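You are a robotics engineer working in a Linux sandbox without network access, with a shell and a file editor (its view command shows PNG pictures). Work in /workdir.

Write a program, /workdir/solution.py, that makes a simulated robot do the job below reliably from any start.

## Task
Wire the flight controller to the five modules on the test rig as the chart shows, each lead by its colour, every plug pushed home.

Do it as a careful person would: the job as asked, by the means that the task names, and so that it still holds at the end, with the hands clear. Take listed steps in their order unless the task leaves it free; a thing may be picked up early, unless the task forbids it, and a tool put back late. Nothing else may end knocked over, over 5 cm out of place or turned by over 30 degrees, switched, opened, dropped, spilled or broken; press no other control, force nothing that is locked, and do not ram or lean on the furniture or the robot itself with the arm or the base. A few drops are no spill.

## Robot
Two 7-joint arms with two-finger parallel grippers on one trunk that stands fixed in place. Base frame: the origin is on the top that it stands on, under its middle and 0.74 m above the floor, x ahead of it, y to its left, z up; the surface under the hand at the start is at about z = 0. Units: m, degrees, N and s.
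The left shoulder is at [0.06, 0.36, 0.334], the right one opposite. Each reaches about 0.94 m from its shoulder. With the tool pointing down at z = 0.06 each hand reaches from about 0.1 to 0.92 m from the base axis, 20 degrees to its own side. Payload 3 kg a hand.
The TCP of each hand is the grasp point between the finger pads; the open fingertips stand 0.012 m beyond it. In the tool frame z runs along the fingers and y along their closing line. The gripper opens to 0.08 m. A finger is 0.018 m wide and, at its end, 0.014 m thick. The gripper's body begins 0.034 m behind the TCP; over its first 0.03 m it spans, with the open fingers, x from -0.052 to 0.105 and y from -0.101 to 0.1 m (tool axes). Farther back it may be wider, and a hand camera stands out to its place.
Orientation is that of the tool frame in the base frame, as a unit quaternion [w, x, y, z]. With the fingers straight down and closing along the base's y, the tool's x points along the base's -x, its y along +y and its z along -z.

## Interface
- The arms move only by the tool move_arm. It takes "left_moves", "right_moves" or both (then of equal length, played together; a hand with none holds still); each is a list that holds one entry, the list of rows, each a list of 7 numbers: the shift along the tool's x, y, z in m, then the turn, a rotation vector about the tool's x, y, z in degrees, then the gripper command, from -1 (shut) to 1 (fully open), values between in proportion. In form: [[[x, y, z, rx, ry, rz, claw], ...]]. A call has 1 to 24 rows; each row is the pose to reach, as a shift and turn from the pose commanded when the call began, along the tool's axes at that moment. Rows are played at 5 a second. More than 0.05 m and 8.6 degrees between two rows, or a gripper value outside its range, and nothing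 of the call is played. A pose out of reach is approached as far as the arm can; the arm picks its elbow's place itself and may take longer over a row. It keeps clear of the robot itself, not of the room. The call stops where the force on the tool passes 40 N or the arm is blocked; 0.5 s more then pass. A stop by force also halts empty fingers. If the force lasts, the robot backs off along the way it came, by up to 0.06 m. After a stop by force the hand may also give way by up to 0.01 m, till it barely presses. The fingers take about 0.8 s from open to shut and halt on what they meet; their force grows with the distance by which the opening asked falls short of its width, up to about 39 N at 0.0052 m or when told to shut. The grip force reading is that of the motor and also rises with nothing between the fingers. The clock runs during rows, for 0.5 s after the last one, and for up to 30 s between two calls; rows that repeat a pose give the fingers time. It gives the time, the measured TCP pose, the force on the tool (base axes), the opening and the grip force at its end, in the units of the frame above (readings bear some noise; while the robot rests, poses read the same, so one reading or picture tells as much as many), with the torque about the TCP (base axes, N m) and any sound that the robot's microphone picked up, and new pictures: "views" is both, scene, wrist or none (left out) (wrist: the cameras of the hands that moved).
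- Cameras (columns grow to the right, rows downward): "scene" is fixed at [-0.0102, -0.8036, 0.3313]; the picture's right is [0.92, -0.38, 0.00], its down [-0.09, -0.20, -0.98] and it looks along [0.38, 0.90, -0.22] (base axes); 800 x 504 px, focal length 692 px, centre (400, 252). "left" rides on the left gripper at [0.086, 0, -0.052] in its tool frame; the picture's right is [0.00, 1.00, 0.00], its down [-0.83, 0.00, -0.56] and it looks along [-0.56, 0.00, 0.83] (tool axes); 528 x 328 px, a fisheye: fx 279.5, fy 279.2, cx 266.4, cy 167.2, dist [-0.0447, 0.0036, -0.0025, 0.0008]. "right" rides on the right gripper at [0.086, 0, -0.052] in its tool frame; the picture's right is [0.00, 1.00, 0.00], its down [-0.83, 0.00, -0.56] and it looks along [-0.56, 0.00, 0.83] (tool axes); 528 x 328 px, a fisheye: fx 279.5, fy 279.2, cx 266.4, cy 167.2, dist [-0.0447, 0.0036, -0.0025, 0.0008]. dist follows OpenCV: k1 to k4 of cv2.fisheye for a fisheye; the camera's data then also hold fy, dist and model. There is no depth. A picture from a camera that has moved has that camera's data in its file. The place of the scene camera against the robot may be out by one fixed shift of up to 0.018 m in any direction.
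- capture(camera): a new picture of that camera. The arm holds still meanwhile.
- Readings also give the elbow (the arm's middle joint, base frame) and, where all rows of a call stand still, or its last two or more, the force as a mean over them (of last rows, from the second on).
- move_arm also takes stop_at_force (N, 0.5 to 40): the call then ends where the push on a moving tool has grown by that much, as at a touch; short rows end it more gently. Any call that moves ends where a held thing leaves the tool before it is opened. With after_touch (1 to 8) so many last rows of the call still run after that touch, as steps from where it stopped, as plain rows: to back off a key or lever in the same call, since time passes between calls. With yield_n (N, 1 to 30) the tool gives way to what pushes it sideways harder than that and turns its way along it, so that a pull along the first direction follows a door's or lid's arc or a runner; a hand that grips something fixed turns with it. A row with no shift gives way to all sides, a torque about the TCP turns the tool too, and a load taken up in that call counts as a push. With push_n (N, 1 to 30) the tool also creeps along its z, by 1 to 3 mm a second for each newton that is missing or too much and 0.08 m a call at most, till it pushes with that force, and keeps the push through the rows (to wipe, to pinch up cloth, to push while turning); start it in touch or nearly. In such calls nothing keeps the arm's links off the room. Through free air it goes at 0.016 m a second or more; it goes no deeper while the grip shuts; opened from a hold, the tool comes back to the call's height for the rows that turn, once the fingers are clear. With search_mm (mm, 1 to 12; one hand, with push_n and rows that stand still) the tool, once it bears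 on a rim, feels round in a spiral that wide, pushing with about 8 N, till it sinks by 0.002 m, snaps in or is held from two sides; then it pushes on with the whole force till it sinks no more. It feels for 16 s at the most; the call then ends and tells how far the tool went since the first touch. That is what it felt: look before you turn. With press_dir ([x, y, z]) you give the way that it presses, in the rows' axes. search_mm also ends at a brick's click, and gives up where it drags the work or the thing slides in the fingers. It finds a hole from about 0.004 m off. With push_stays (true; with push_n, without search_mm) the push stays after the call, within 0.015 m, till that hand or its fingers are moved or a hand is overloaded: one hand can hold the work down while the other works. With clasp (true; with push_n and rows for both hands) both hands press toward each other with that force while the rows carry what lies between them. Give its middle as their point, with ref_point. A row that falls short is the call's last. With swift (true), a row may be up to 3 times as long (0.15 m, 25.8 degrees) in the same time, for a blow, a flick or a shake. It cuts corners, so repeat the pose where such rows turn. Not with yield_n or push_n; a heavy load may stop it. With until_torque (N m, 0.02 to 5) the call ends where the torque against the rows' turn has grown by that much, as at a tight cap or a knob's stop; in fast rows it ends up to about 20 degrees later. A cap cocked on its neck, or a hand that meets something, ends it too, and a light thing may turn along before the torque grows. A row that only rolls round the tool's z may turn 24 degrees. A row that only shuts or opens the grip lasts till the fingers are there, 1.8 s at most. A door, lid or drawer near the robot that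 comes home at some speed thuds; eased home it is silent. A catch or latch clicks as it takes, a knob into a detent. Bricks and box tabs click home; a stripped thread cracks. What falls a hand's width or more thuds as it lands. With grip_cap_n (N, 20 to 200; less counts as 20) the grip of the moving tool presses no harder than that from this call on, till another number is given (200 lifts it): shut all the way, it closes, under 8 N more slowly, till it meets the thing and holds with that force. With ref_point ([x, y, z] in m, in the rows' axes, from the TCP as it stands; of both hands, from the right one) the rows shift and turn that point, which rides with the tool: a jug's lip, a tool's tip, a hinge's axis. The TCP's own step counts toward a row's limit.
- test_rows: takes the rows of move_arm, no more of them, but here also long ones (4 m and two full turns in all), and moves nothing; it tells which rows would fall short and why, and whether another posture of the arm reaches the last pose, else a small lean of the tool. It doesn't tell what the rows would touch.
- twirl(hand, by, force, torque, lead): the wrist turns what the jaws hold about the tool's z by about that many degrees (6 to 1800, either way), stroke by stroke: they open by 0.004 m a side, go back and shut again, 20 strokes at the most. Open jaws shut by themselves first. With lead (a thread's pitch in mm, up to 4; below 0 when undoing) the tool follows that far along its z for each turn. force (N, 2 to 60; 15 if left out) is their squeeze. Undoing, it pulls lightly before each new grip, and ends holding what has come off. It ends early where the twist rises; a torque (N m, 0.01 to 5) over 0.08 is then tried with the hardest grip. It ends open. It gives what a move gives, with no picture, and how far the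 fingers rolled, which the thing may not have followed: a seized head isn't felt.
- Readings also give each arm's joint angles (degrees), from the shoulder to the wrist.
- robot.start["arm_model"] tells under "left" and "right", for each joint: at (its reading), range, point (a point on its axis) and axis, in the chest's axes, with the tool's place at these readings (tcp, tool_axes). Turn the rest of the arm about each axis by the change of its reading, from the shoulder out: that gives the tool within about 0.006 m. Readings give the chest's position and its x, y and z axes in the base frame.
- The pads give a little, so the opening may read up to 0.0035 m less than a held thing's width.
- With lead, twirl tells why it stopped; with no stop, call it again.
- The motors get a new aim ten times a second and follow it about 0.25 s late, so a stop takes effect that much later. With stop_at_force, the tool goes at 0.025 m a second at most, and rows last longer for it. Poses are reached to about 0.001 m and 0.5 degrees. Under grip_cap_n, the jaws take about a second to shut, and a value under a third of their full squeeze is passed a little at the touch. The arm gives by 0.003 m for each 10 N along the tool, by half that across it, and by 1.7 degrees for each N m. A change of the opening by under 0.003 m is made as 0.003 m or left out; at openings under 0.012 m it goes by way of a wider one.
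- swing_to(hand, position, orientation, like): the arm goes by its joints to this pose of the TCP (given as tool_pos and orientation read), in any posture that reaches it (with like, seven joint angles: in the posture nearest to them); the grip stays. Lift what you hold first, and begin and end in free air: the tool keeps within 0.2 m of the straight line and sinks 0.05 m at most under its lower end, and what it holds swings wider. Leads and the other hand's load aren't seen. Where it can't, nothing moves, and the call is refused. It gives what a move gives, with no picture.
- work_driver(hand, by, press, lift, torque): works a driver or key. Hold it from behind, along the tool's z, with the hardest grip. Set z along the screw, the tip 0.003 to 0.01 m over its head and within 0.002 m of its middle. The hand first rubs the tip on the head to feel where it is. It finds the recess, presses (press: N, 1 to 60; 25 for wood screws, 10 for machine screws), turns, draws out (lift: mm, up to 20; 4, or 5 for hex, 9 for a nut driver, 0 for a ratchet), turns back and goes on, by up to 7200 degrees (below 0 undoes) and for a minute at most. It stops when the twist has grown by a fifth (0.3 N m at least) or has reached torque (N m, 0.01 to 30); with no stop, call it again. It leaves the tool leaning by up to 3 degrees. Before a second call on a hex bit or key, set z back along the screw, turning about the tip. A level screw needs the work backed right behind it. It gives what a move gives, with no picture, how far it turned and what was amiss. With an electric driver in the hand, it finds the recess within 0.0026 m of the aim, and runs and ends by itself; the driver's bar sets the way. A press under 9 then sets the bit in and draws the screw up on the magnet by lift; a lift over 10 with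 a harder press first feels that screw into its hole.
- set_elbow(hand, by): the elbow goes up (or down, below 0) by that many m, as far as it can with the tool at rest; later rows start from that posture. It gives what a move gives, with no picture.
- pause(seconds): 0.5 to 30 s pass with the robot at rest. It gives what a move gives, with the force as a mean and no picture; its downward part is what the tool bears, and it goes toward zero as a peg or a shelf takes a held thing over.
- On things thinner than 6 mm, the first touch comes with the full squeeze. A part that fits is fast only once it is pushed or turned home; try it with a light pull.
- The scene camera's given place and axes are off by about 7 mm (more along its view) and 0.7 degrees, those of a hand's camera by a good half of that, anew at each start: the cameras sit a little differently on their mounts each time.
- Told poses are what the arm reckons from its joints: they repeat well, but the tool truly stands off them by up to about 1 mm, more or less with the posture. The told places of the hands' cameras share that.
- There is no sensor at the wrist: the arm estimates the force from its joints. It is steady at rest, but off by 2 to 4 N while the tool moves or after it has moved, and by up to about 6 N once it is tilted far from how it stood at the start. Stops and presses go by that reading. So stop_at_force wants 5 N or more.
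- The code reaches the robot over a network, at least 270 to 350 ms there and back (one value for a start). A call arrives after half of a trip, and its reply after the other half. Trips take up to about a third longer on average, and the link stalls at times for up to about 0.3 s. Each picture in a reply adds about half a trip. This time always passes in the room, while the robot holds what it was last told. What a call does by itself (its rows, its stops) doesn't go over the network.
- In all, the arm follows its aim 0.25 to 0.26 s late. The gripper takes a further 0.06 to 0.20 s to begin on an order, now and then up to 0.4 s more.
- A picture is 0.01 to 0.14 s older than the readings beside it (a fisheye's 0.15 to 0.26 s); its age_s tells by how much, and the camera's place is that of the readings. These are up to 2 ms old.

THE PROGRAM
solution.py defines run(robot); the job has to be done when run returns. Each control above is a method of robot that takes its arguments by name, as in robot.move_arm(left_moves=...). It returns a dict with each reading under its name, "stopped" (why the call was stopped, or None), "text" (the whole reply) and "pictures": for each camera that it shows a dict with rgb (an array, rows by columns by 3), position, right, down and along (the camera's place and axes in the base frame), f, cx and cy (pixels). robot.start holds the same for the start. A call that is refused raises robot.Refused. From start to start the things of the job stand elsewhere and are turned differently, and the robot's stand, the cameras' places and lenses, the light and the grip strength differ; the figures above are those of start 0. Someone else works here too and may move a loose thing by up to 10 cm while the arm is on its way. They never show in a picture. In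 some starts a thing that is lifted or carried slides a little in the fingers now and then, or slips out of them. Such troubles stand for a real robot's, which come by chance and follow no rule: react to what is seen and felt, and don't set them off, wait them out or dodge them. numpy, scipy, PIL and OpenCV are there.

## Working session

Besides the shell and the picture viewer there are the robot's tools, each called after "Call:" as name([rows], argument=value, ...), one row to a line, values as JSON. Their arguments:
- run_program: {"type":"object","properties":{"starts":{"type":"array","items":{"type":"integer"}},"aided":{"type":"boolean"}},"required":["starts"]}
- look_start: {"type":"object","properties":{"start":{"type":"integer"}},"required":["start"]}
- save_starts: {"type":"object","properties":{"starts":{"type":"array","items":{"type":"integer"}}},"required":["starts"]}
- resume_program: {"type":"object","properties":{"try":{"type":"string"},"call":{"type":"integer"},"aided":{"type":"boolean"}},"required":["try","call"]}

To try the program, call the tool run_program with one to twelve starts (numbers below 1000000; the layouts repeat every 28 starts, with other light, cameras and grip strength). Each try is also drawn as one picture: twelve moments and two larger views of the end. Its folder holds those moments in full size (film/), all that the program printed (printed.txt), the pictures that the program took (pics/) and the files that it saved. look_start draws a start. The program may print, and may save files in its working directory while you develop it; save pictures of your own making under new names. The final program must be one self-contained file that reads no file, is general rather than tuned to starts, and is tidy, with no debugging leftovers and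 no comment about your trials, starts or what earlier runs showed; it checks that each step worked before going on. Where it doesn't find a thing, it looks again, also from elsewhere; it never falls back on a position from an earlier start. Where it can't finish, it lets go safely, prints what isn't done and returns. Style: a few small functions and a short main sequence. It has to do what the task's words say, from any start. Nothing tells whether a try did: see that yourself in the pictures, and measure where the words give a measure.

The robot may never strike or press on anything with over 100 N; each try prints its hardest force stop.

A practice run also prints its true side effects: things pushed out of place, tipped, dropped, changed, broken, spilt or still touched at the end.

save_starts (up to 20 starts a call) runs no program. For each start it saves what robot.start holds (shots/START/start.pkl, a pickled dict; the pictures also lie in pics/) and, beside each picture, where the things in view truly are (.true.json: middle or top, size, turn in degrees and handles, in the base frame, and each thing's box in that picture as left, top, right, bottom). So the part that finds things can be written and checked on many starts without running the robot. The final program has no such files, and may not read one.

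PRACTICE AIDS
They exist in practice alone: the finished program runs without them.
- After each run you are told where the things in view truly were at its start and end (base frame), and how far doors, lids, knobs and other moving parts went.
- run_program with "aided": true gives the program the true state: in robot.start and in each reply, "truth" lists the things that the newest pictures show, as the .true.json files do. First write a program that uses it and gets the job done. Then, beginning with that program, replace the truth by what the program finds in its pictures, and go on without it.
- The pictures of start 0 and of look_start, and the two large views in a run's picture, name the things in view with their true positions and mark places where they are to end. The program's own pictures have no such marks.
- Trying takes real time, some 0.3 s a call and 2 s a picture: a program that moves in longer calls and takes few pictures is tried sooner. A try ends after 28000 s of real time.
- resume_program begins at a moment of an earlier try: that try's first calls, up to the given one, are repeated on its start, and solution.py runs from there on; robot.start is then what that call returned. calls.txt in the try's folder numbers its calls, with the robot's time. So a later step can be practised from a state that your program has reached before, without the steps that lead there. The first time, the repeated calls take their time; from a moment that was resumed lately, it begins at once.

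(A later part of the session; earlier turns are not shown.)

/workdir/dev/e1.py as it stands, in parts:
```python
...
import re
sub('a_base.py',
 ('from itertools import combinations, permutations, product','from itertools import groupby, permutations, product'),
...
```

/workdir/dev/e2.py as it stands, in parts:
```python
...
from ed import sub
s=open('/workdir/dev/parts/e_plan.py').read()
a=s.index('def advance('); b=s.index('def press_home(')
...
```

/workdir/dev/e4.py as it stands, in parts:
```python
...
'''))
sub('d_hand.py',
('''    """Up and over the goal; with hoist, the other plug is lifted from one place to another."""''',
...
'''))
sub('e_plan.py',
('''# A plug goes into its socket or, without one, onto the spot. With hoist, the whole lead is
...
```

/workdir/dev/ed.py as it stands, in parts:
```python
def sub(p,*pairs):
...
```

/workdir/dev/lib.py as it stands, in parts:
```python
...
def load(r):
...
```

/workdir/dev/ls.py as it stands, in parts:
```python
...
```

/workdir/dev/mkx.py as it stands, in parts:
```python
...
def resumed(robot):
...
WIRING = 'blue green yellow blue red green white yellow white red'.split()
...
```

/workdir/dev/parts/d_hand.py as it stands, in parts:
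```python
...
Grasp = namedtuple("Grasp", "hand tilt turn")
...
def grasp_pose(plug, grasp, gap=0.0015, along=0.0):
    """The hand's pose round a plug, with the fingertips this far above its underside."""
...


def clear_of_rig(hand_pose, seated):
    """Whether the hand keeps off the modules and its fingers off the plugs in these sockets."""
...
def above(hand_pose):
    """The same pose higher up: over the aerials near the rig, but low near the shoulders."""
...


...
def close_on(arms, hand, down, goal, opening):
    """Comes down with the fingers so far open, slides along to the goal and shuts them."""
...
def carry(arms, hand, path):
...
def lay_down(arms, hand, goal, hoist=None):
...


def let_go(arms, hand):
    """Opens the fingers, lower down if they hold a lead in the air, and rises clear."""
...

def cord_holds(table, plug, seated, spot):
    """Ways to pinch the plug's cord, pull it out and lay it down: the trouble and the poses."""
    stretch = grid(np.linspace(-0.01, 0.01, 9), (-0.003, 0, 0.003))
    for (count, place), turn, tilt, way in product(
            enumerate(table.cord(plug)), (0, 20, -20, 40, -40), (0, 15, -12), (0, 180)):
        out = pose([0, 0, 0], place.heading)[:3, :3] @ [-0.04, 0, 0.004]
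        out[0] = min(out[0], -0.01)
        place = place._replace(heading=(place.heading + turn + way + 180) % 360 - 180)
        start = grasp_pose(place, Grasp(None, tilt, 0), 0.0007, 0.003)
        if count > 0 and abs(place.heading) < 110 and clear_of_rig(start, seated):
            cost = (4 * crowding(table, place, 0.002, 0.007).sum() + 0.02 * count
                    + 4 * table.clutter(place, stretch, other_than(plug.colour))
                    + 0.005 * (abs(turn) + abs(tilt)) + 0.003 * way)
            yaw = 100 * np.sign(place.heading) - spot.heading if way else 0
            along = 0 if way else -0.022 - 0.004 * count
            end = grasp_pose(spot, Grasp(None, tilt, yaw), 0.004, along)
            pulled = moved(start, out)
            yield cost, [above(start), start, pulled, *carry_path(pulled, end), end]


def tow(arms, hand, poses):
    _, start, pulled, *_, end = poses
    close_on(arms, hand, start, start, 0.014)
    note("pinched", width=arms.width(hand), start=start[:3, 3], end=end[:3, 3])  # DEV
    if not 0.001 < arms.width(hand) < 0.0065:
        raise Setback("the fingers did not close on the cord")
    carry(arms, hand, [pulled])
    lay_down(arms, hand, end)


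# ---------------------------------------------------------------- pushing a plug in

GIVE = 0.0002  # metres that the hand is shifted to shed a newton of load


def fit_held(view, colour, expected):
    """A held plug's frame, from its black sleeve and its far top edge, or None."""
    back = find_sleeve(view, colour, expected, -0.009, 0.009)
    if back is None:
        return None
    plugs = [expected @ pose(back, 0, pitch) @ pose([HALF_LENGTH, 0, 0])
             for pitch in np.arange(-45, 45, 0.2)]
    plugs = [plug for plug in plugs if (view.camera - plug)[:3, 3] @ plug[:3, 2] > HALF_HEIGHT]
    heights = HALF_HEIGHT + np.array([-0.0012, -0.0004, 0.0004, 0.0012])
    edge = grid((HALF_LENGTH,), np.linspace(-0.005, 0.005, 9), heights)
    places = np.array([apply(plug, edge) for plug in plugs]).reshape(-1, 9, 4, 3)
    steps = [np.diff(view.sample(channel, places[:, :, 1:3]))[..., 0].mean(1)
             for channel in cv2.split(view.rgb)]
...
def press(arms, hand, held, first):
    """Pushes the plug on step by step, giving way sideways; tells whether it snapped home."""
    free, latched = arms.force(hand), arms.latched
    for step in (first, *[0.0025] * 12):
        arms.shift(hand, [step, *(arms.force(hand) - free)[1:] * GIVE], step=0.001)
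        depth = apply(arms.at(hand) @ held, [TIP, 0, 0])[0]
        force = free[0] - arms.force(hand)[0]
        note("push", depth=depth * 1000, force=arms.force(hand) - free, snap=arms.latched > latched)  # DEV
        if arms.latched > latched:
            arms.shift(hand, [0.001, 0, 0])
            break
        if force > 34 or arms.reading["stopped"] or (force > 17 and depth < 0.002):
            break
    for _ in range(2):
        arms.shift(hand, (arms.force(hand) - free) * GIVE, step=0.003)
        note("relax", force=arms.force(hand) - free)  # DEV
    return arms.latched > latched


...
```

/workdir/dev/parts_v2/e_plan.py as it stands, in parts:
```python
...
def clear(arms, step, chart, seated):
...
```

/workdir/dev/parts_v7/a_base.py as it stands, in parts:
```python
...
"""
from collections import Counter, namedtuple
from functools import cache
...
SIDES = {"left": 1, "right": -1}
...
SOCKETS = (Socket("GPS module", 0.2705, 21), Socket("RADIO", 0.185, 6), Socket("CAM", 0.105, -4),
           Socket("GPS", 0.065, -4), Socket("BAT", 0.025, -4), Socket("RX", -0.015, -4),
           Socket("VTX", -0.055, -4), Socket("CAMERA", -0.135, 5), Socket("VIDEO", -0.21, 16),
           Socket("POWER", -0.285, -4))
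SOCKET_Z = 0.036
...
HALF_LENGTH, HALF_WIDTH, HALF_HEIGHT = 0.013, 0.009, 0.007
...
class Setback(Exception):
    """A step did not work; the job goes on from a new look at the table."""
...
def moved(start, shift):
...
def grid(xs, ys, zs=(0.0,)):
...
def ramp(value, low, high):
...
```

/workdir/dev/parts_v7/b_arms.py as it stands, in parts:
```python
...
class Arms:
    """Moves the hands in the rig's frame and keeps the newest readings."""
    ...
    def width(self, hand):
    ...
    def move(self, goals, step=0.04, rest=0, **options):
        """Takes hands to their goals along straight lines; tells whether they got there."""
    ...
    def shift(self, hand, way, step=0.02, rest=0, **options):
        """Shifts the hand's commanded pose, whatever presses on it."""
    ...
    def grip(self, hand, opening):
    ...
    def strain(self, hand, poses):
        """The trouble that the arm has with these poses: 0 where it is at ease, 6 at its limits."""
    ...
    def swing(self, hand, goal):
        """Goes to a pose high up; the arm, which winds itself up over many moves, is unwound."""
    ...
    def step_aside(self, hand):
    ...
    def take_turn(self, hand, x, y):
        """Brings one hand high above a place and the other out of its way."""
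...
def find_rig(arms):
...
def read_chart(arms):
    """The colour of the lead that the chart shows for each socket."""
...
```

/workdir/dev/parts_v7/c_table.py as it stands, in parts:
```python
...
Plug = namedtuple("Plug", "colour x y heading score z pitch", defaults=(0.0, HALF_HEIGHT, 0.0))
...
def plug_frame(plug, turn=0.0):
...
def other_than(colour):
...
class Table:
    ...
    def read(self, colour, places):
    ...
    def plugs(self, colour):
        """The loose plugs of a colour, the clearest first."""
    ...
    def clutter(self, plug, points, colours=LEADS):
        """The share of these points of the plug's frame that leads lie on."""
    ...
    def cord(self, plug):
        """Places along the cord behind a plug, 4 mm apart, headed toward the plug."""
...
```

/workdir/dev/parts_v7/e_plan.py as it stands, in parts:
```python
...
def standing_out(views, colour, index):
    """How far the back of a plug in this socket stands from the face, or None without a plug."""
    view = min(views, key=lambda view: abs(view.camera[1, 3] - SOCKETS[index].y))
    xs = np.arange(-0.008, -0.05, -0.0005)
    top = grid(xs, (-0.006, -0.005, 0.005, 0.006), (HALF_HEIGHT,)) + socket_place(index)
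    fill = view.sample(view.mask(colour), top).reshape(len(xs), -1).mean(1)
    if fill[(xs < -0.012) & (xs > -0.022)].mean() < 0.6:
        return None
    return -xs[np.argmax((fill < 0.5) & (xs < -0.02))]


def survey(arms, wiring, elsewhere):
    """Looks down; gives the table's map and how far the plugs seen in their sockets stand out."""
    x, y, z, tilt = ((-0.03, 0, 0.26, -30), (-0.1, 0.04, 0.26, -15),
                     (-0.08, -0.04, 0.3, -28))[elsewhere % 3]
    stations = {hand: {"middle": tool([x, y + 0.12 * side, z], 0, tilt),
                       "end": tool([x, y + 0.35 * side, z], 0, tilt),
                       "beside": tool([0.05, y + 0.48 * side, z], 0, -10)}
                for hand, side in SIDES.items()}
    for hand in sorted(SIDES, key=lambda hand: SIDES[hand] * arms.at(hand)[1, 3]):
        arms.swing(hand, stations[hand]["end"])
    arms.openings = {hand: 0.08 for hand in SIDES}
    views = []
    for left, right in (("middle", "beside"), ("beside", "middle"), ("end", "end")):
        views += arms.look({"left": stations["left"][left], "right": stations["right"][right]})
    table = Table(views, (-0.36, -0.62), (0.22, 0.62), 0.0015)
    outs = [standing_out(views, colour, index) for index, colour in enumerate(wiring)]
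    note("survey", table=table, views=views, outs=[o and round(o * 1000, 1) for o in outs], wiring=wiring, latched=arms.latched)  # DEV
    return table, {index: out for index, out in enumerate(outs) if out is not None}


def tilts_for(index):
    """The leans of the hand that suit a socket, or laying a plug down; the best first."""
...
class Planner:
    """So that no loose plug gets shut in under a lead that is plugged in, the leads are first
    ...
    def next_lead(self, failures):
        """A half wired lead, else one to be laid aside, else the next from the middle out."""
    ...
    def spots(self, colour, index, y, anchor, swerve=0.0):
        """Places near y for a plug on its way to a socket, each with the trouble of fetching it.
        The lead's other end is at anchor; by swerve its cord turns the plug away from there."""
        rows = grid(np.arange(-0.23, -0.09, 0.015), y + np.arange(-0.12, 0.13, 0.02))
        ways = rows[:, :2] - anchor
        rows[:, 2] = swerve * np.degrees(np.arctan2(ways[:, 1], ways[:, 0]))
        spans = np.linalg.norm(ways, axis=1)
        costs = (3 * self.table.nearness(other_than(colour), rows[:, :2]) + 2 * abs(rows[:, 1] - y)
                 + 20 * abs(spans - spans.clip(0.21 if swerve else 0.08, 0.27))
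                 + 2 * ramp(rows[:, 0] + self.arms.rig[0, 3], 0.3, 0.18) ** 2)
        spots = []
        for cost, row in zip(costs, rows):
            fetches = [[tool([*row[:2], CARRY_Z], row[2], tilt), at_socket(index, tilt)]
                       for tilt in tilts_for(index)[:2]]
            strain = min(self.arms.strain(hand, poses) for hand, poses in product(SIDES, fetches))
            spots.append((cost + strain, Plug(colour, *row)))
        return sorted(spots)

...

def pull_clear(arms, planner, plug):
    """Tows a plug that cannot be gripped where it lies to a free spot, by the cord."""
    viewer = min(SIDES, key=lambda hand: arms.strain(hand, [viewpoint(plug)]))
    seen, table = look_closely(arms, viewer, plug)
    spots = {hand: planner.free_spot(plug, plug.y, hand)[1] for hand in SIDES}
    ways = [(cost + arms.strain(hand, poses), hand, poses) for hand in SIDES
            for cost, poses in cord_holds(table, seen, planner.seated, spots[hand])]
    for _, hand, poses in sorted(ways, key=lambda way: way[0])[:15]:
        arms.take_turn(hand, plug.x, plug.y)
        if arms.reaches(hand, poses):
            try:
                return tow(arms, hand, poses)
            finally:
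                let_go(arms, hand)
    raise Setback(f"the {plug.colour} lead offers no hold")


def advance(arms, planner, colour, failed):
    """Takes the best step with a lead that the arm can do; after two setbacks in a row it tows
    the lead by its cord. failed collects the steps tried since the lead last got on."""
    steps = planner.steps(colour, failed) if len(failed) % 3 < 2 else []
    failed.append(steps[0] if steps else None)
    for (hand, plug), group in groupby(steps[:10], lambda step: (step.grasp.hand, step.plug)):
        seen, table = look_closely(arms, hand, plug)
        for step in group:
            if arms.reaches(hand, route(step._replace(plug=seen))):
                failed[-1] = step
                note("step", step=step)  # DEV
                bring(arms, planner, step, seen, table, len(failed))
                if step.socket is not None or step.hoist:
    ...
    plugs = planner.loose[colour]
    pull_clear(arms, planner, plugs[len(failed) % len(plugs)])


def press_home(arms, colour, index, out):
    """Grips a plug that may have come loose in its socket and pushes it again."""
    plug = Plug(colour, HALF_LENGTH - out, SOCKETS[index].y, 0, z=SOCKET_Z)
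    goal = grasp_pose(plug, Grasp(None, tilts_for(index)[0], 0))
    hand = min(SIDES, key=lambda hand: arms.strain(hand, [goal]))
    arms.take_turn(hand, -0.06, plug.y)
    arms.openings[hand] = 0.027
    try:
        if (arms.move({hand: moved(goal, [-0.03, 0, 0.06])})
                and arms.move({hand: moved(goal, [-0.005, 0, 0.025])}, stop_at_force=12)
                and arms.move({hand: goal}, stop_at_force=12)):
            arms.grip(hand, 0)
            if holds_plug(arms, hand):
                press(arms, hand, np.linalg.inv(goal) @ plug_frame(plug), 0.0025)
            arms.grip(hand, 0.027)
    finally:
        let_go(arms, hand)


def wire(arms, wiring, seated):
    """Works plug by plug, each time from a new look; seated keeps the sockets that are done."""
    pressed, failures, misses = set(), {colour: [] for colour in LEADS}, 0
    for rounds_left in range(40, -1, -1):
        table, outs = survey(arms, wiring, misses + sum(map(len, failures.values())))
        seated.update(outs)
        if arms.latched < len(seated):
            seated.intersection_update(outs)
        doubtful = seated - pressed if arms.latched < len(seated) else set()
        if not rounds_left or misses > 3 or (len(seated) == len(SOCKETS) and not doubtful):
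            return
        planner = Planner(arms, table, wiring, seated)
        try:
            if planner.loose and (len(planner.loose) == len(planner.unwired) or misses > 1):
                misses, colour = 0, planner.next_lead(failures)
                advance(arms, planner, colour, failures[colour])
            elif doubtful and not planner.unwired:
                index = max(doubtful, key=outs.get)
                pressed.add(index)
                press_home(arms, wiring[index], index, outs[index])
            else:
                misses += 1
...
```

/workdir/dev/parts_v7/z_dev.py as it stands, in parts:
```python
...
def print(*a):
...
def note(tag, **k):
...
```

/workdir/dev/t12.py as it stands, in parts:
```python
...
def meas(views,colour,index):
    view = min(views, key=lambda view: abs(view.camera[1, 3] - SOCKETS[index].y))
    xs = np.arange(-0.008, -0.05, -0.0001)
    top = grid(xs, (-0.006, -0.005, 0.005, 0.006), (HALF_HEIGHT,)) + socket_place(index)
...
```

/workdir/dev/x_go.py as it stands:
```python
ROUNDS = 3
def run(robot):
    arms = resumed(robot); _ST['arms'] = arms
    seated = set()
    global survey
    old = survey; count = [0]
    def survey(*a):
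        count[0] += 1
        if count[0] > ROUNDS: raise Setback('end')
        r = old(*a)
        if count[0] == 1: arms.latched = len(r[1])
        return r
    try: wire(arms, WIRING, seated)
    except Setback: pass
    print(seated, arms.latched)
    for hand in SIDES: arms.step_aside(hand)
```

```bash
cd /workdir; python3 dev/ls.py 021 025 027 030; python3 dev/tl.py 030_start154 | cut -c1-230 | head -40; python3 dev/tl.py 030_start153 480 999| cut -c1-230
```

```text
('b0', -215) 3 extra 0.00 
('b0', -200) 1 extra 0.00 
('b0', -125) 1 extra 0.00 
('b3', -230) 1 extra 0.00 
('b3', -185) 1 extra 0.00 
('b3', -140) 4 extra 0.25 1:271>-151,266,107
('b3', -125) 6 extra 0.33 1:271>-139,272,102 1:271>-137,269,102
('b3', -110) 29 extra 0.24 1:271>-121,270,95 1:271>-119,271,93 15:271>-92,274,93
('b3', -95) 2 extra 0.00 
('g1', -215) 3 extra 0.00 
('g1', -200) 6 extra 2.00 4:25>-207,31,-122 4:25>-206,30,-124 1:25>-215,23,-125 3:25>-215,24,-129
('g1', -155) 1 extra 0.00 
('g1', -95) 25 extra 0.16 1:-35>-87,-31,-42 3:-15>-104,-51,-60
('g5', -230) 2 extra 0.00 
('g5', -200) 1 extra 3.00 3:145>-209,139,125
('g5', -155) 2 extra 0.00 
('g5', -140) 1 extra 0.00 
('g5', -125) 5 extra 0.00 
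('g5', -95) 2 extra 0.00 
('r4', -200) 1 extra 5.00 23:-165>-197,-168,-132
('r4', -140) 1 extra 1.00 1:-165>-149,-185,-86
('r4', -125) 1 extra 0.00 
('r4', -95) 24 extra 1.67 1:-165>-103,-206,-45 1:-165>-102,-205,-54 1:-165>-103,-211,-33 3:-165>-102,-213,-50 1:-265>-88,-268,-69 3:-165>-101,-178,-89 3:-265>-100,-265,-64 3:-1
('r9', -200) 14 extra 0.00 
('r9', -185) 1 extra 0.00 
('r9', -170) 1 extra 0.00 
('r9', -110) 3 extra 1.33 1:-15>-123,-53,52 3:-35>-107,13,60
('r9', -95) 2 extra 1.00 1:-35>-110,8,124 1:-35>-122,3,80
('w6', -200) 1 extra 0.00 
('w6', -140) 1 extra 0.00 
('w6', -95) 18 extra 0.50 1:-270>-78,-261,-72 11:-310>-110,-277,-132 3:-270>-79,-257,-68
('w8', -215) 2 extra 0.00 
('w8', -200) 4 extra 0.25 1:25>?
('w8', -170) 1 extra 0.00 
('w8', -125) 1 extra 0.00 
('w8', -110) 1 extra 0.00 
('w8', -95) 19 extra 1.21 2:25>? 2:45>-100,38,77 3:-35>? 4:-35>? 15:-35>-106,5,15 3:-35>? 1:-35>? 3:45>-104,85,78
('y2', -185) 2 extra 0.50 1:-55>-207,-44,-120
('y2', -155) 1 extra 0.00 
('y2', -110) 5 extra 0.00 
('y2', -95) 6 extra 0.17 1:-135>-86,-135,-48
('y7', -200) 1 extra 0.00 
('y7', -155) 17 extra 0.00 
('y7', -140) 3 extra 0.00 
('y7', -125) 2 extra 0.00 
('y7', -110) 2 extra 0.00 
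('y7', -95) 9 extra 0.00 
35 .......... L0 $1.8 b(-114,263,30) L/-20/0 >130,440 ^-170,410
65 .......... L0 $1.3 g(-96,-293,3) R/-20/0 >130,-440 ^-170,-410
95 .......... L0 $5 r(-87,227,-35) R/4/0 >130,-510 ^-170,-480 crowd[0 0.31] !f [103>-90,229,17 short8 F0,1,0] => something was in the way of the fi
112 .......... L0 $5.8 r(-114,223,-79) L/-10/0 >130,510 ^-170,480 crowd[0.75 0] !f [120>-115,223,18 short9 F0,0,1] => something was in the way of the fi
129 .......... L0 p2.2
156 .......... L0 $0.9 w(-71,-79,4) L/4/0 >130,510 ^-170,480
186 .......... L0 $1.5 y(-150,-82,11) R/-10/0 >130,-510 ^-170,-480
216 .......... L0 $3.2 r(-132,115,-39) R/12/12 4 ^-95,-165 crowd[0 0.05] SNAP6/-12.3
258 ....#..... L1 $none => the red lead offers no hold.
267 ....#..... L1 $none => the red lead offers no hold.
276 ....#..... L1 => the red lead offers no hold.
285 ....#..... L1 $none => the red lead offers no hold.
294 ....#..... L1 $none => the red lead offers no hold.
303 ....#..... L1 => the red lead offers no hold.
312 ....#..... L1 $11.3 b(-120,-206,-114) L/12/0 3 ^-110,271 b2.4 nohole SNAP6/-14.1
356 ...##..... L2 $none p0.0 => the fingers did not close on the c
377 ...##..... L2 $none p0.0 => the fingers did not close on the c
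398 ...##..... L2 !f [408>-92,236,12 short4 F0,-2,1] => something was in the way of the fi
417 ...##..... L2 $none p0.0 => the fingers did not close on the c
438 ...##..... L2 $1.2 b(-133,252,109) R/25/0 0 held(-1.2,0.3,7.8) => the blue plug sits at a bad angle 
467 ...##..... L2 p2.8
495 ...##..... L2 $none => the red lead offers no hold.
504 ...##..... L2 $none => the red lead offers no hold.
513 ...##..... L2 => the red lead offers no hold.
522 ...##..... L2 $none => the red lead offers no hold.
531 ...##..... L2 $none => the red lead offers no hold.
540 ...##..... L2 => the red lead offers no hold.
549 ...##..... L2 $1.2 b(-244,162,95) R/25/0 0 b3.45 held(-0.9,-2.1,5.6) => the blue plug sits at a bad angle 
578 ...##..... L2 $none p2.5 heard: thud
605 ...##..... L2 p2.2
632 ...##..... L2 $0 b(-100,136,3) R/25/0 0 SNAP7/-15.8
668 #..##..... L3 $0.3 y(132,-512,-27) R/12/0 2 ^-110,-135 b2.1 SNAP6/-8.5
710 #.###..... L4 $0.6 y(-102,-132,-50) L/12/0 7 nohole SNAP7/-13.7
748 #.###..#.. L5 $0.7 g(133,-440,-25) R/12/0 1 ^-215,-15 b2.1 SNAP7/-15.2
792 #####..#.. L6 $0.9 g(-218,-19,-82) L/12/0 5 b3.3 held(-1.2,-3.6,6.4) nohole SNAP5/-8.1
828 ######.#.. L7 $1.5 w(137,513,39) L/22/0 8 ^-200,25 b1.95 SNAP6/-11.1
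871 ######.##. L8 $2 w(-176,18,88) R/0/0 6 crowd[0 0.4] SNAP5/-11.4
906 #########. L9 $10.9 r(-43,18,177) L/14/-180 >-95,-245 g0.0 => the fingers did not close on the r
925 #########. L9
930 #########. L9 $12.5 r(-38,22,180) L/25/-180 >-95,-245 g0.0 => the fingers did not close on the r
 SNAP5/-7.8
499 ####.####. L8 $4.7 r(133,-511,-25) R/12/0 4 ^-95,-165 b2.1 SNAP6/-12.2
542 #########. L9 $7.5 r(-102,-216,-47) R/0/0 9 b10.5 => the red plug lies too near the rig
556 #########. L9 $none p0.0 => the fingers did not close on the c
578 #########. L9 p2.4 heard: thud
605 #########. L9 $3.2 r(-82,-134,-36) R/0/12 9 b10.3 crowd[0.16 0] !f [618>-55,-285,75 short112 F2,2,-3] !f [620>-98,-405,75 short225 F4,7,-4] !f [621>-72,-181,22 short11 F0,4,1] => the hand did not get to where the 
631 #########. L9 $10.8 r(-60,-189,-39) R/12/25 9 b12 crowd[0 0.1] SNAP6/-13.2
668 ########## L10 => All five leads are plugged in.
```

```bash
cd /workdir; cat dev/t6.py; cat dev/lib.py; nproc
```

```text
exec(open('/workdir/dev/lib.py').read())
WIR='blue green yellow blue red green white yellow white red'.split()
LAY=pickle.load(open('/workdir/dev/lay.pkl','rb'))
class Fake(Table):
    def __init__(s,P,seated):
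        s.low=np.array([-.36,-.62]); s.cell=.0015; s.P=P; s.maps={c:np.zeros((387,827),np.float32) for c in LEADS}
        px=lambda q:((np.array(q)-s.low)/s.cell)[...,::-1].round().astype(np.int32)
        t=np.linspace(0,1,40)[:,None]
        for c in LEADS:
            ps=[p for p in P if p.colour==c]
            for p in ps: cv2.fillPoly(s.maps[c],[px(laid(p[1:4],np.array([[.013,.009],[.013,-.009],[-.013,-.009],[-.013,.009]]))[0])],1)
            ps+=[Plug(c,-0.013,SOCKETS[i].y,0) for i in seated if WIR[i]==c]
            if len(ps)<2: continue
            for k in np.arange(0.02,0.3,0.005):
                a,b=(laid(p[1:4],np.array([[-.02,0],[-k,0]]))[0] for p in ps)
                q=(1-t)**3*a[0]+3*t*(1-t)**2*a[1]+3*t*t*(1-t)*b[1]+t**3*b[0]
                if np.linalg.norm(np.diff(q,axis=0),axis=1).sum()>0.36: break
            cv2.polylines(s.maps[c],[px(q)],False,1,2)
    def plugs(s,c): return [p for p in s.P if p.colour==c]
class R: start={}
for s,(face,yc,P) in LAY.items():
    if len(sys.argv)>1 and str(s) not in sys.argv[1:]: continue
    P=[Plug(*p) for p in P]; seated=set(); out=[]; t0=time.time()
    arms=Arms(R); arms.rig=pose([face,yc,0])
    for _ in range(20):
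        pl=Planner(arms,Fake(P,seated),WIR,seated)
        if not pl.loose: break
        c=pl.next_lead({c:[] for c in LEADS}); steps=pl.steps(c,[])
        if not steps: out.append(c+' NONE'); break
        st=steps[0]; cost=NOTES[-1][1]['best'][0][0]; P.remove(st.plug); g=st.grasp; e=arms.strain(g.hand,route(st))
        if '-v' in sys.argv: print(c[0],np.round(st.plug[1:4],2),g.hand,g.tilt,int(g.turn),st.socket,cost,'%.1f'%e,' '.join('%d/%d'%(arms.posture(g.hand,q)[0]*100,arms.posture(g.hand,q)[2]) for q in route(st)))
        if st.hoist:
            P=[p for p in P if p.colour!=c]; end=np.array(st.spot[1:3] if st.spot else (-0.055,SOCKETS[st.socket].y)); w=np.array(st.hoist[1])-end
            right=1 if pl.own_socket(st.plug)==pl.ends[c][1] else -1
            P.append(Plug(c,*st.hoist[1],135*right if st.spot else 0.5*np.degrees(np.arctan2(w[1],w[0]))))
        if st.spot: P.append(st.spot._replace(heading=25*right if st.hoist else 0))
        else: seated.add(st.socket)
        out.append((c[0] if st.spot else c[0].upper()+str(st.socket))+g.hand[0].upper()+('~' if st.hoist and st.socket not in(None,pl.own_socket(st.plug)) else '')+('' if not(st.hoist and st.spot) else '><'[right<0])+('' if g.tilt in(4,12) else str(g.tilt))+('(%d,%d)'%tuple(np.array(st.hoist[1])*100) if st.hoist and not st.spot else '')+('!%.1f'%e if e>1.5 else '')+('$%.0f'%cost if cost>4 else ''))
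    print(s,'%.2f'%yc,' '.join(out),'%.0fs'%(time.time()-t0),flush=True)
import sys,glob,pickle,time; sys.path.insert(0,'/workdir/dev')
import common as C
for f in sorted(glob.glob('/workdir/dev/parts/[a-e]_*.py')): exec(compile(open(f).read(),f,'exec'))
NOTES=[]
def note(tag,**k): NOTES.append((tag,k))
np.set_printoptions(suppress=True,linewidth=200,precision=2)
def rundir(r): return glob.glob(f'/workdir/runs/{r}*')[0] if '_' not in r else '/workdir/runs/'+r
def load(r):
    L=[]
    with open(rundir(r)+'/log.pkl','rb') as f:
        while True:
            try: L.append(pickle.load(f))
            except EOFError: return L
def mkview(d):
    v=View(d['hand'],d['pic']); v.camera=d['camera']; return v
COL=dict(red=(255,0,0),yellow=(255,255,0),green=(0,255,0),blue=(60,60,255),white=(255,255,255),black=(0,0,0))
def outline(im,T,plugs):
    for p in plugs:
        q=(laid(p[1:4],np.array([[.013,.009],[.023,0],[.013,-.009],[-.013,-.009],[-.013,.009]]))[0]-T.low)/T.cell
        cv2.polylines(im,[q[:,::-1].round().astype(np.int32)],True,(255,0,255),1)
    return im[::-1,::-1].copy()
def draw(T,plugs=()):
    im=np.full((*T.maps['red'].shape,3),110.)
    for c,m in T.maps.items(): im=im*(1-m[...,None])+m[...,None]*np.array(COL[c])
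    return outline(im.astype(np.uint8).copy(),T,plugs)
def photo(views,low,high,cell,z=0.007):
    x,y=np.meshgrid(*(np.arange(a,b,cell) for a,b in zip(low,high)),indexing='ij'); P=np.stack([x,y,x*0+z],-1)
    near=np.argmin([abs(y-v.camera[1,3]) for v in views],0)
    return np.stack([np.choose(near,[v.sample(np.ascontiguousarray(v.rgb[...,c]),P) for v in views]) for c in range(3)],-1).__mul__(125).clip(0,255).astype(np.uint8)
def label(im,t): return cv2.putText(np.ascontiguousarray(im),str(t),(4,16),0,0.5,(255,0,255),1)
def heldpic(v,T,k=4,mark=True):
    c=v.pixels(T[:3,3]).round().astype(int); o=c-45; o=o.clip(0,[437,237])
    im=cv2.resize((v.rgb[o[1]:o[1]+90,o[0]:o[0]+90]*140).clip(0,255).astype(np.uint8),None,fx=k,fy=k,interpolation=cv2.INTER_CUBIC)
    if mark:
        for pts,_ in EDGES:
            for q in v.pixels(apply(T,pts)): cv2.circle(im,tuple(((q-o+.5)*k-.5).round().astype(int).tolist()),1,(255,0,255),-1)
    return im[::-1,::-1].copy()
2
```

```bash
cd /workdir; python3 dev/t6.py 0 2 4 6 8 10 13 14 16 20 21 22 23 25 > /tmp/before.txt &
cd /workdir; sleep 2; python3 - <<'E'
exec(open('dev/ed.py').read())
sub('e_plan.py',("""                 + 2 * ramp(rows[:, 0] + self.arms.rig[0, 3], 0.3, 0.18) ** 2)
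""","""                 + 2 * ramp(rows[:, 0] + self.arms.rig[0, 3], 0.3, 0.18) ** 2
                 + ramp(rows[:, 0], -0.125, -0.095) * abs(rows[:, 2]) / 25)
"""))
E
python3 dev/t6.py 0 2 4 6 8 10 13 14 16 20 21 22 23 25 > /tmp/after.txt; wait; paste -d'\n' /tmp/before.txt /tmp/after.txt
```

```text
0 0.00 rR< bL>-20!1.9$4 gL> yR< W8L22(-9,0) W6R Y2R(-9,-13) Y7L G5L(-9,20) G1R B3L(-9,27) B0R25!1.8 R4R(-9,-24) R9L 6s
0 0.00 rR< bL>-20!1.9$5 gL> yR< W8L22(-12,0) W6R Y2R(-12,-13) Y7L G5L(-12,18) G1R B3L(-12,25) B0R25!1.8 R4R(-12,-24) R9L 6s
2 -0.10 rR<$5 bL> wL> gR<-20 Y2R0(-9,-13)!4.3$5 Y7L G1R(-20,-1) G5L W8L22(-18,2) W6R0 B3L(-11,27) B0R25 R4R(-9,-16)$5 R9R0!3.8$5 6s
2 -0.10 rR<$7 bL> wL> gR<-20 Y2L0(-21,-1)$5 Y7L G1R(-20,-1) G5L W8L22(-18,2) W6R0 B3L(-12,27) B0R25 R4R(-9,-16)$7 R9R0!3.8$5 6s
4 -0.07 bR< rL> yR<-20 wL> G5L(-14,18) G1R Y2R(-9,-13) Y7L W8L22(-20,2) W6R0 B0R25(-20,4) B3L R9L25(-18,0)!2.8$6 R4R0 6s
4 -0.07 bR< rL>$4 yR<-20 wL> G5L(-14,18) G1R Y2R(-12,-13) Y7L W8L22(-20,2) W6R0 B0R25(-20,4) B3L R9L25(-18,0)!2.8$6 R4R0 6s
6 -0.04 bL>-10 gR<-20!2.8$4 wR<14 rL> Y7L(-15,10) Y2R G1R(-20,-1) G5L W6R(-9,-26) W8L22 B3L(-11,27) B0R25 R9L22(-18,-1) R4R0 6s
6 -0.04 bL>-10 gR<-20!2.8$5 wR<14 rL> Y7L(-15,10) Y2R G1R(-20,-1) G5L W6R(-12,-24) W8L22 B3L(-12,27) B0R25 R9L22(-18,-1) R4R0 6s
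8 0.05 bL>-20!1.6 gR<-20 rR< yL> W8L22(-17,-3) W6R Y7L(-12,10) Y2R G1R(-20,-3) G5L0 B3L(-11,27) B0R25 R4R(-17,-22) R9L 6s
8 0.05 bL>-20!1.6 gR<-20 rR< yL> W8L22(-17,-3) W6R Y7L(-12,10) Y2R G1R(-20,-3) G5L0 B3L(-12,27) B0R25 R4R(-17,-22) R9L 6s
10 -0.05 bL>25!6.9$10 gR<-10 rL> yR< W8L22(-9,0) W6R Y2R(-9,-13) Y7L G1R(-20,-1) G5L B3L(-11,27) B0R25 R9L22(-18,-1) R4R0 6s
10 -0.05 bR>25!1.5$7 gR<-10$4 rL> yL> W8L22(-12,0) W6R Y7L(-15,10) Y2R G1R(-20,-1) G5L B3R0(-23,17) B0R25 R9L22(-18,-1) R4R0 6s
13 -0.09 bL>-20 wL> rR<$5 gR<-20 Y7L(-15,10) Y2R G1R(-20,-1) G5L W8L22(-18,2) W6R0 B3L(-11,27) B0R25 R4R(-9,-16)$5 R9R0!3.7$5 6s
13 -0.09 bL>-20 wL> rR<$7 gR<-20 Y7L(-15,10) Y2R G1R(-20,-1) G5L W8L22(-18,2) W6R0 B3L(-12,27) B0R25 R4R(-9,-16)$7 R9R0!3.7$5 6s
14 -0.05 bL>-20 gR<-20 rL> wR< Y7L(-15,10) Y2R G1R(-20,-1) G5L W6R(-9,-26) W8L22 B3L(-11,27) B0R25 R9L22(-18,-1) R4R0 6s
14 -0.05 bL>-20 gR<-20 rL> wR< Y7L(-15,10) Y2R G1R(-20,-1) G5L W6R(-12,-24) W8L22 B3L(-12,27) B0R25 R9L22(-18,-1) R4R0 6s
16 -0.14 bL>-10 gR<-20 rR<$6 wL> Y7L25(-9,10)!2.5$4 Y2R G1R(-20,0) G5L W8L25(-9,4)!2.8$6 W6L B3L(-14,27) B0R25 R4R(-9,-38)$5 R9R0!1.5 6s
16 -0.14 bL>-10 gR<-20 rR>$8 wL> Y7L25(-12,10)!2.5$4 Y2R G1R(-20,0) G5L W8L25(-20,6)!2.8$6 W6L0 B3L(-14,27) B0R25 R4R(-11,-40)$9 R9R0!1.7 6s
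20 -0.07 bR>14$6 gR<-20 rR<$4 wL> Y7L(-15,10) Y2R G1R(-20,-1) G5L W8L22(-20,2) W6R0 B0R25(-21,6) B3L0 R4R(-9,-16) R9R0!2.7 6s
20 -0.07 bR>14$6 gR<-20 rR<$7 wL> Y7L(-15,10) Y2R G1R(-20,-1) G5L W8L22(-20,2) W6R0 B0R25(-21,6) B3L0 R4R(-9,-16)$6 R9R0!2.7 6s
21 -0.14 bL>-20 gR<-20!3.3$5 wL>$4 rR<$6 Y7L(-9,10) Y2R G1R(-20,0) G5L W8L25(-9,4)!3.1$6 W6L B3L(-14,27) B0R25 R4R(-9,-38)$5 R9R0 6s
21 -0.14 bL>-20 gR<-20!3.3$5 wR<$4 rR>14$8 Y7L(-12,10) Y2R G1R(-20,0) G5L W6R0(-12,-24)$4 W8L25!3.1 B3L(-14,27) B0R25 R4R(-11,-40)$9 R9R0!1.6 6s
22 0.06 gR<-20 bL>-20 rR< wL> Y7L(-12,10) Y2R G1R(-20,-3) G5L0 W8L22(-20,-5) W6R0 B3L(-11,27) B0R25 R4R(-17,-22) R9L 6s
22 0.06 gR<-20 bL>-20 rR< wL> Y7L(-12,10) Y2R G1R(-20,-3) G5L0 W8L22(-20,-5) W6R0 B3L(-12,27) B0R25 R4R(-17,-22) R9L 6s
23 0.05 bL>-10 gR< rR< wL> Y7L(-12,10) Y2R G1R(-20,-3) G5L0 W8L22(-20,-5) W6R0 B3L(-11,27) B0R25 R4R(-17,-22) R9L 6s
23 0.05 bL>-10 gR<$4 rR< wL> Y7L(-12,10) Y2R G1R(-20,-3) G5L0 W8L22(-20,-5) W6R0 B3L(-12,27) B0R25 R4R(-17,-22) R9L 6s
25 -0.10 gR<-10 rR<$5 bL>-10 wL> Y7L(-14,10)!1.7 Y2R G1R(-20,-1) G5L W8L22(-18,2) W6R0 B3L(-11,27) B0R25 R4R(-9,-16)$5 R9R0!3.9$5 6s
25 -0.10 gR<-10 rR<$7 bL>-10 wL> Y7L(-14,10)!1.7 Y2R G1R(-20,-1) G5L W8L22(-18,2) W6R0 B3L(-12,27) B0R25 R4R(-9,-16)$7 R9R0!3.9$5 6s
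```

```bash
cd /workdir; python3 - <<'E'
exec(open('dev/ed.py').read())
sub('e_plan.py',("* abs(rows[:, 2]) / 25)","* abs(rows[:, 2]) / 35)"))
# B
sub('d_hand.py',('''        if arms.latched > latched:
            arms.shift(hand, [0.001, 0, 0])
            break
        if force > 34 or arms.reading["stopped"] or (force > 17 and depth < 0.002):
            break
''','''        enough = 17 if arms.latched > latched or depth < 0.002 else 34
        if force > enough or arms.reading["stopped"]:
            break
'''),
# C
('''def cord_holds(table, plug, seated, spot):
    """Ways to pinch the plug's cord, pull it out and lay it down: the trouble and the poses."""
''','''def tows(table, plug, seated, spot):
    """Ways to pinch the plug's cord, pull it out and lay it down: the trouble and the poses."""
'''),
('''    carry(arms, hand, [pulled])
    lay_down(arms, hand, end)
''','''    carry(arms, hand, [pulled])
    lay_down(arms, hand, end)


def rakes(table, plug, seated):
    """Ways to draw a lead that lies along the rig away from it: the trouble and the poses."""
    across = np.linspace(-0.015, 0.015, 13)
    foot, lane = grid(np.linspace(-0.01, 0.01, 9), across), grid(np.arange(-0.1, 0, 0.003), across)
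    for (count, place), tilt, gap in product(enumerate(table.cord(plug)), (0, 12, 22), (0.016, 0.022)):
        behind = place._replace(x=place.x + gap, heading=0)
        start = grasp_pose(behind, Grasp(None, tilt, 0), 0.001, 0.003)
        if place.x > -0.12 and 45 < abs(place.heading) < 135 and clear_of_rig(start, seated):
            cost = (0.3 + 0.02 * count + 0.005 * tilt + 8 * table.clutter(behind, foot)
                    + 8 * table.clutter(behind, lane, other_than(plug.colour)))
            yield cost, [above(start), start, moved(start, [-0.075, 0, 0])]


def rake(arms, hand, poses):
    note("rake", start=poses[1][:3, 3])  # DEV
    close_on(arms, hand, *poses[1:], 0)
'''))
sub('e_plan.py',
('''def pull_clear(arms, planner, plug):
    """Tows a plug that cannot be gripped where it lies to a free spot, by the cord."""
''','''def pull_clear(arms, planner, plug, tries):
    """Moves a plug that cannot be gripped where it lies, by the cord; each try differently."""
'''),
('''    ways = [(cost + arms.strain(hand, poses), hand, poses) for hand in SIDES
            for cost, poses in cord_holds(table, seen, planner.seated, spots[hand])]
    for _, hand, poses in sorted(ways, key=lambda way: way[0])[:15]:
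''','''    random = np.random.default_rng(tries)
    ways = [(cost + arms.strain(hand, poses) + random.uniform(0, 0.1 * tries), action, hand, poses)
            for hand in SIDES
            for action, options in ((tow, tows(table, seen, planner.seated, spots[hand])),
                                    (rake, rakes(table, seen, planner.seated)))
            for cost, poses in options]
    for _, action, hand, poses in sorted(ways, key=lambda way: way[0])[:15]:
'''),
("return tow(arms, hand, poses)","return action(arms, hand, poses)"),
("pull_clear(arms, planner, plugs[len(failed) % len(plugs)])","pull_clear(arms, planner, plugs[len(failed) % len(plugs)], len(failed))"),
("xs = np.arange(-0.008, -0.05, -0.0005)","xs = np.arange(-0.008, -0.05, -0.0001)"),
)
E
python3 - <<'E'
import pickle,numpy as np
H=pickle.load(open('/tmp/H.pkl','rb'))
for k in range(3):
    for thr in (1.1,1.3,1.5):
        anyr=[(d,i,round(np.array(v)[:,k].max()-v[0][k],1),round(v[-1][k]-v[0][k],1)) for d,S in H for (st,i),v in S.items() if np.array(v)[:,k].max()-v[0][k]>thr]
        print(k,thr,len(anyr),' '.join('%s/%s:%s,%s'%a for a in anyr)[:300])
E
```

```text
0 1.1 10 137/2:1.3,1.3 148/6:1.8,1.5 148/8:2.1,2.1 141/6:1.6,1.1 153/7:2.6,2.6 153/7:2.0,2.0 154/4:7.6,7.6 154/4:1.3,1.3 156/2:1.2,1.1 156/6:1.6,0.1
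0 1.3 7 148/6:1.8,1.5 148/8:2.1,2.1 141/6:1.6,1.1 153/7:2.6,2.6 153/7:2.0,2.0 154/4:7.6,7.6 156/6:1.6,0.1
0 1.5 7 148/6:1.8,1.5 148/8:2.1,2.1 141/6:1.6,1.1 153/7:2.6,2.6 153/7:2.0,2.0 154/4:7.6,7.6 156/6:1.6,0.1
1 1.1 9 137/2:1.2,1.2 148/6:1.7,1.5 148/8:1.3,1.3 141/6:1.6,1.0 153/7:2.6,2.6 153/7:2.0,2.0 154/4:4.2,1.7 154/4:1.3,1.3 156/6:1.7,0.1
1 1.3 6 148/6:1.7,1.5 141/6:1.6,1.0 153/7:2.6,2.6 153/7:2.0,2.0 154/4:4.2,1.7 156/6:1.7,0.1
1 1.5 6 148/6:1.7,1.5 141/6:1.6,1.0 153/7:2.6,2.6 153/7:2.0,2.0 154/4:4.2,1.7 156/6:1.7,0.1
2 1.1 8 148/6:1.8,1.5 141/6:1.6,0.9 153/7:2.9,2.9 153/7:2.0,2.0 154/4:1.6,1.6 154/4:1.2,1.2 155/2:1.2,0.4 156/6:1.8,0.3
2 1.3 6 148/6:1.8,1.5 141/6:1.6,0.9 153/7:2.9,2.9 153/7:2.0,2.0 154/4:1.6,1.6 156/6:1.8,0.3
2 1.5 6 148/6:1.8,1.5 141/6:1.6,0.9 153/7:2.9,2.9 153/7:2.0,2.0 154/4:1.6,1.6 156/6:1.8,0.3
```

```bash
cd /workdir; python3 - <<'E'
exec(open('dev/ed.py').read())
p='/workdir/dev/parts/e_plan.py'; s=open(p).read()
i=s.index('def press_home(')
s=s[:i]+'''def press_home(arms, colour, index, out):
    """Grips a plug that may have come loose and pushes it again; tells whether it could."""
    plug = Plug(colour, HALF_LENGTH - out, SOCKETS[index].y, 0, z=SOCKET_Z)
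    goal = grasp_pose(plug, Grasp(None, tilts_for(index)[0], 0))
    hand = min(SIDES, key=lambda hand: arms.strain(hand, [goal]))
    arms.take_turn(hand, -0.06, plug.y)
    arms.openings[hand] = 0.027
    note("again", index=index, out=out * 1000)  # DEV
    try:
        if (arms.move({hand: moved(goal, [-0.03, 0, 0.06])})
                and arms.move({hand: moved(goal, [-0.005, 0, 0.025])}, stop_at_force=12)
                and arms.move({hand: goal}, stop_at_force=12)):
            arms.grip(hand, 0)
            if arms.width(hand) > 0.015:
                press(arms, hand, np.linalg.inv(goal) @ plug_frame(plug), 0.0025)
                return True
        return False
    finally:
        arms.grip(hand, 0.027)
        let_go(arms, hand)


class Progress:
    """Which sockets hold a plug, and which of these plugs may not be home."""

    def __init__(self):
        self.seated, self.doubtful, self.crept, self.pressed = set(), set(), set(), set()
        self.outs, self.first_outs = {}, defaultdict(dict)

    def update(self, outs, station, latched):
        """A plug is in doubt if it stands out farther than when first seen from this station;
        all are while fewer have been heard to snap home than are in the sockets."""
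        self.seated.update(outs)
        if latched < len(self.seated):
            self.seated.intersection_update(outs)
        self.outs.update(outs)
        self.crept.update(index for index, out in outs.items()
                          if out > self.first_outs[index].setdefault(station, out) + 0.0012)
        unheard = self.seated - self.pressed if latched < len(self.seated) else set()
        self.doubtful = self.crept & self.seated | unheard

    def confirm(self, index):
        self.pressed.add(index)
        self.crept.discard(index)
        self.first_outs[index].clear()

    def report(self):
        empty = set(range(len(SOCKETS))) - self.seated
        for trouble, indices in (("Not plugged in", empty), ("Perhaps not home", self.doubtful)):
            if indices:
                print(f"{trouble}: {', '.join(SOCKETS[index].name for index in sorted(indices))}.")
        if not empty and not self.doubtful:
            print("All five leads are plugged in.")


def wire(arms, wiring, progress):
    """Works plug by plug, each time from a new look; at the end doubtful plugs are pressed."""
    failures, presses, misses, colour = defaultdict(list), Counter(), 0, None
    for rounds_left in range(45, -1, -1):
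        station = (misses + len(failures[colour])) % 3
        table, outs = survey(arms, wiring, station)
        progress.update(outs, station, arms.latched)
        planner = Planner(arms, table, wiring, progress.seated)
        to_press = [index for index in progress.doubtful if presses[index] < 2]
        if not rounds_left or misses > 3 or not (planner.unwired or to_press):
            return
        try:
            if planner.loose and (len(planner.loose) == len(planner.unwired) or misses > 1):
                misses, colour = 0, planner.next_lead(failures)
                advance(arms, planner, colour, failures[colour])
            elif planner.unwired:
                misses += 1
            else:
                index = max(to_press, key=progress.outs.get)
                presses[index] += 1
                if press_home(arms, wiring[index], index, progress.outs[index]):
                    progress.confirm(index)
        except (Setback, arms.robot.Refused) as setback:
            print(f"Trying again: {setback}.")


def run(robot):
    arms, progress = Arms(robot), Progress()
    try:
        find_rig(arms)
        wire(arms, read_chart(arms), progress)
    except (Setback, robot.Refused) as setback:
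        print(f"Giving up: {setback}.")
    for hand in SIDES:
        arms.step_aside(hand)
    progress.report()
'''
open(p,'w').write(s)
sub('e_plan.py',('def survey(arms, wiring, elsewhere):','def survey(arms, wiring, station):'),('[elsewhere % 3]','[station]'),
('    stations = {hand:','    poses = {hand:'),
('''                       "end": tool''','''                    "end": tool'''),('''                       "beside": tool''','''                    "beside": tool'''),
('''                for hand, side in SIDES.items()}
    for hand in sorted''','''             for hand, side in SIDES.items()}
    for hand in sorted'''),
('arms.swing(hand, stations[hand]["end"])','arms.swing(hand, poses[hand]["end"])'),
('{"left": stations["left"][left], "right": stations["right"][right]}','{"left": poses["left"][left], "right": poses["right"][right]}'))
sub('a_base.py',('import Counter, namedtuple','import Counter, defaultdict, namedtuple'))
sub('d_hand.py',('''    for (count, place), tilt, gap in product(enumerate(table.cord(plug)), (0, 12, 22), (0.016, 0.022)):
''','''    for (count, place), tilt, gap in product(
            enumerate(table.cord(plug)), (0, 12, 22), (0.016, 0.022)):
'''))
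open('dev/x_go.py','w').write('''ROUNDS = 3
def run(robot):
    arms = resumed(robot); _ST['arms'] = arms
    progress = Progress()
    global survey
    old = survey; count = [0]
    def survey(*a):
        count[0] += 1
        if count[0] > ROUNDS: raise Setback('end')
        r = old(*a)
        if count[0] == 1: arms.latched = len(r[1])
        return r
    try: wire(arms, WIRING, progress)
    except Setback: pass
    progress.report()
    for hand in SIDES: arms.step_aside(hand)
''')
E
tail -c 200 dev/parts/e_plan.py | cat -A | tail -5; head -c 50 dev/parts/z_dev.py | cat -A; awk 'length>100 && !/# DEV/' dev/parts/[a-e]*.py; sed -n 245,262p runs/030_start154/calls.txt | cut -c1-120; python3 dev/mkx.py 030_start154 dev/x_go.py
```

```text
    except (Setback, robot.Refused) as setback:$
        print(f"Giving up: {setback}.")$
    for hand in SIDES:$
        arms.step_aside(hand)$
    progress.report()$
$
$
# DEVHOOKS$
import pickle as _pk, os as _os$
_LOG 245 752.2 s move_arm
246 753.1 s move_arm
247 754.1 s move_arm
248 755.1 s move_arm
249 757.7 s move_arm
250 759.5 s move_arm
251 762.6 s move_arm
252 763.5 s move_arm
253 765.4 s move_arm
254 770.9 s swing_to
255 773.5 s swing_to
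256 776.1 s move_arm
257 779.8 s move_arm
258 782.8 s move_arm
259 787.1 s swing_to
260 789.0 s swing_to
261 791.3 s move_arm
262 793.7 s move_arm
1404 lines
```

Call:
resume_program(try="030_start154", call=253)

```text
start 154: the program ran to its end; ended at 1033 s after 105 calls; force stops 0; side effects: none; picture: runs/031_start154/film.png
truly, at the start (base frame, m): yellow lead middle [0.218, -0.205, 0.003]; yellow plug middle [0.317, -0.129, 0.007], turned -77.0 degrees; yellow plug middle [0.339, -0.231, 0.007], turned -77.0 degrees; blue lead middle [0.233, 0.208, 0.004]; blue plug middle [0.314, 0.307, 0.007], turned -61.0 degrees; blue plug middle [0.35, 0.213, 0.007], turned -59.0 degrees; red lead middle [0.282, 0.114, 0.004]; red plug middle [0.395, 0.165, 0.007], turned -90.0 degrees; red plug middle [0.394, 0.06, 0.007], turned -91.0 degrees; green lead middle [0.261, -0.4, 0.003]; green plug middle [0.371, -0.343, 0.007], turned -87.0 degrees; green plug middle [0.376, -0.447, 0.007], turned -87.0 degrees; white lead middle [0.281, -0.064, 0.003]; white plug middle [0.388, -0.026, 0.007], turned -87.0 degrees; white plug middle [0.394, -0.13, 0.007], turned -87.0 degrees; wiring chart middle [0.669, -0.05, 0.133], turned -90.0 degrees
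truly, at the end (base frame, m): yellow lead middle [0.426, -0.49, 0.004]; yellow plug middle [0.594, -0.561, 0.009], turned -116.0 degrees; yellow plug middle [0.26, -0.562, 0.007], turned 127.0 degrees; blue lead middle [0.386, 0.095, 0.014]; blue plug middle [0.452, 0.015, 0.036], turned -90.0 degrees; blue plug middle [0.344, 0.218, 0.009], turned -175.0 degrees; red lead middle [0.395, -0.181, 0.021]; red plug middle [0.452, -0.025, 0.036], turned 91.0 degrees; red plug middle [0.452, -0.335, 0.036], turned -90.0 degrees; green lead middle [0.425, -0.425, 0.004]; green plug middle [0.597, -0.491, 0.009], turned -114.0 degrees; green plug middle [0.257, -0.497, 0.007], turned 126.0 degrees; white lead middle [0.436, 0.384, 0.004]; white plug middle [0.274, 0.443, 0.007], turned 70.0 degrees; white plug middle [0.596, 0.462, 0.009], turned -50.0 degrees
[103] Not plugged in: GPS module, RADIO, CAM, RX, VTX, CAMERA, VIDEO.
```

```bash
cd /workdir; python3 dev/tl.py 031_start154 | cut -c1-250; grep -a "rake\|push\|relax" runs/031_start154/notes.txt | cut -c1-120; cat dev/sv.py | head -20
```

```text
5 ....#..... L0 $none
28 ....#..... L1 $3.4 r(-140,-141,-81) L/25/0 9 b3.6 crowd[0 0.22] held(-1.2,-1.95,5.2) SNAP7/-16.6 SNAP1/-20.5
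65 ....#....# L2 $11.7 b(-179,-164,-139) L/12/0 3 ^-125,271 b1.05 SNAP7/-14.8 SNAP1/-22.9 => Not plugged in: GPS module, RADIO,
 12 rake start:[-0.0612 -0.0945 0.013]
 46 push depth:1.33 force:[-4 0.31 0.6] snap:False
 47 push depth:2.17 force:[-8.2 1.52 -0.3] snap:False
 48 push depth:2.67 force:[-11.9 4.43 2.2] snap:False
 49 push depth:2.98 force:[-15.4 3.64 1] snap:False
 50 push depth:5.08 force:[-16.4 2.24 0.4] snap:False
 51 push depth:5.15 force:[-19.6 1.95 0.8] snap:False
 52 push depth:9.48 force:[-16.6 0.543 -1.7] snap:True
 53 push depth:9.58 force:[-20.5 0.554 -0.9] snap:True
 54 relax force:[-13.3 -1.67 -1.5]
 55 relax force:[-7.21 -4.38 -0.9]
 90 push depth:2.51 force:[0.2 -0.0005 -0.8] snap:False
 91 push depth:4.11 force:[-3.3 -0.791 -0.6] snap:False
 92 push depth:5.09 force:[-7.7 1.62 1] snap:False
 93 push depth:6.27 force:[-11.1 1.43 1.4] snap:False
 94 push depth:7.21 force:[-14.3 1.24 -0.4] snap:False
 95 push depth:9.94 force:[-14.6 1.74 2.7] snap:False
 96 push depth:12 force:[-14.8 -0.861 -0.2] snap:True
 97 push depth:12.1 force:[-22.9 0.66 1.8] snap:True
 98 relax force:[-10.2 -2.07 -1.2]
 99 relax force:[-5.1 -1.29 -2.3]
exec(open('/workdir/dev/lib.py').read())
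# usage: sv.py RUN [survey|close|both] [from to]
L=load(sys.argv[1]); kind=sys.argv[2]; a,b=(int(sys.argv[3]),int(sys.argv[4])) if len(sys.argv)>3 else (0,9999)
ims=[]
for i,l in enumerate(L):
    if not a<=l['n']<=b or l['tag']!=kind: continue
    V=[mkview(v) for v in l['views']]
    if kind=='survey':
        lo,hi,c=(-0.34,-0.64),(0.22,0.64),0.0017; T=Table(V,lo,hi,c); P=[Plug(*p) for p in L[i+1].get('loose',[])] if i+1<len(L) else []
        ims.append(label(outline(photo(V,lo,hi,c),T,P),l['n']))
    else:
        p=Plug(*l['plug']); lo,hi,c=(p.x-.07,p.y-.07),(p.x+.07,p.y+.07),0.0004; T=Table(V,lo,hi,c)
        ims.append(label(outline(photo(V,lo,hi,c),T,[Plug(*q) for q in l['plugs']]),l['n']))
C.save('/workdir/pics/a.png',C.tile(ims[:12],2 if kind=='survey' else 4))
```

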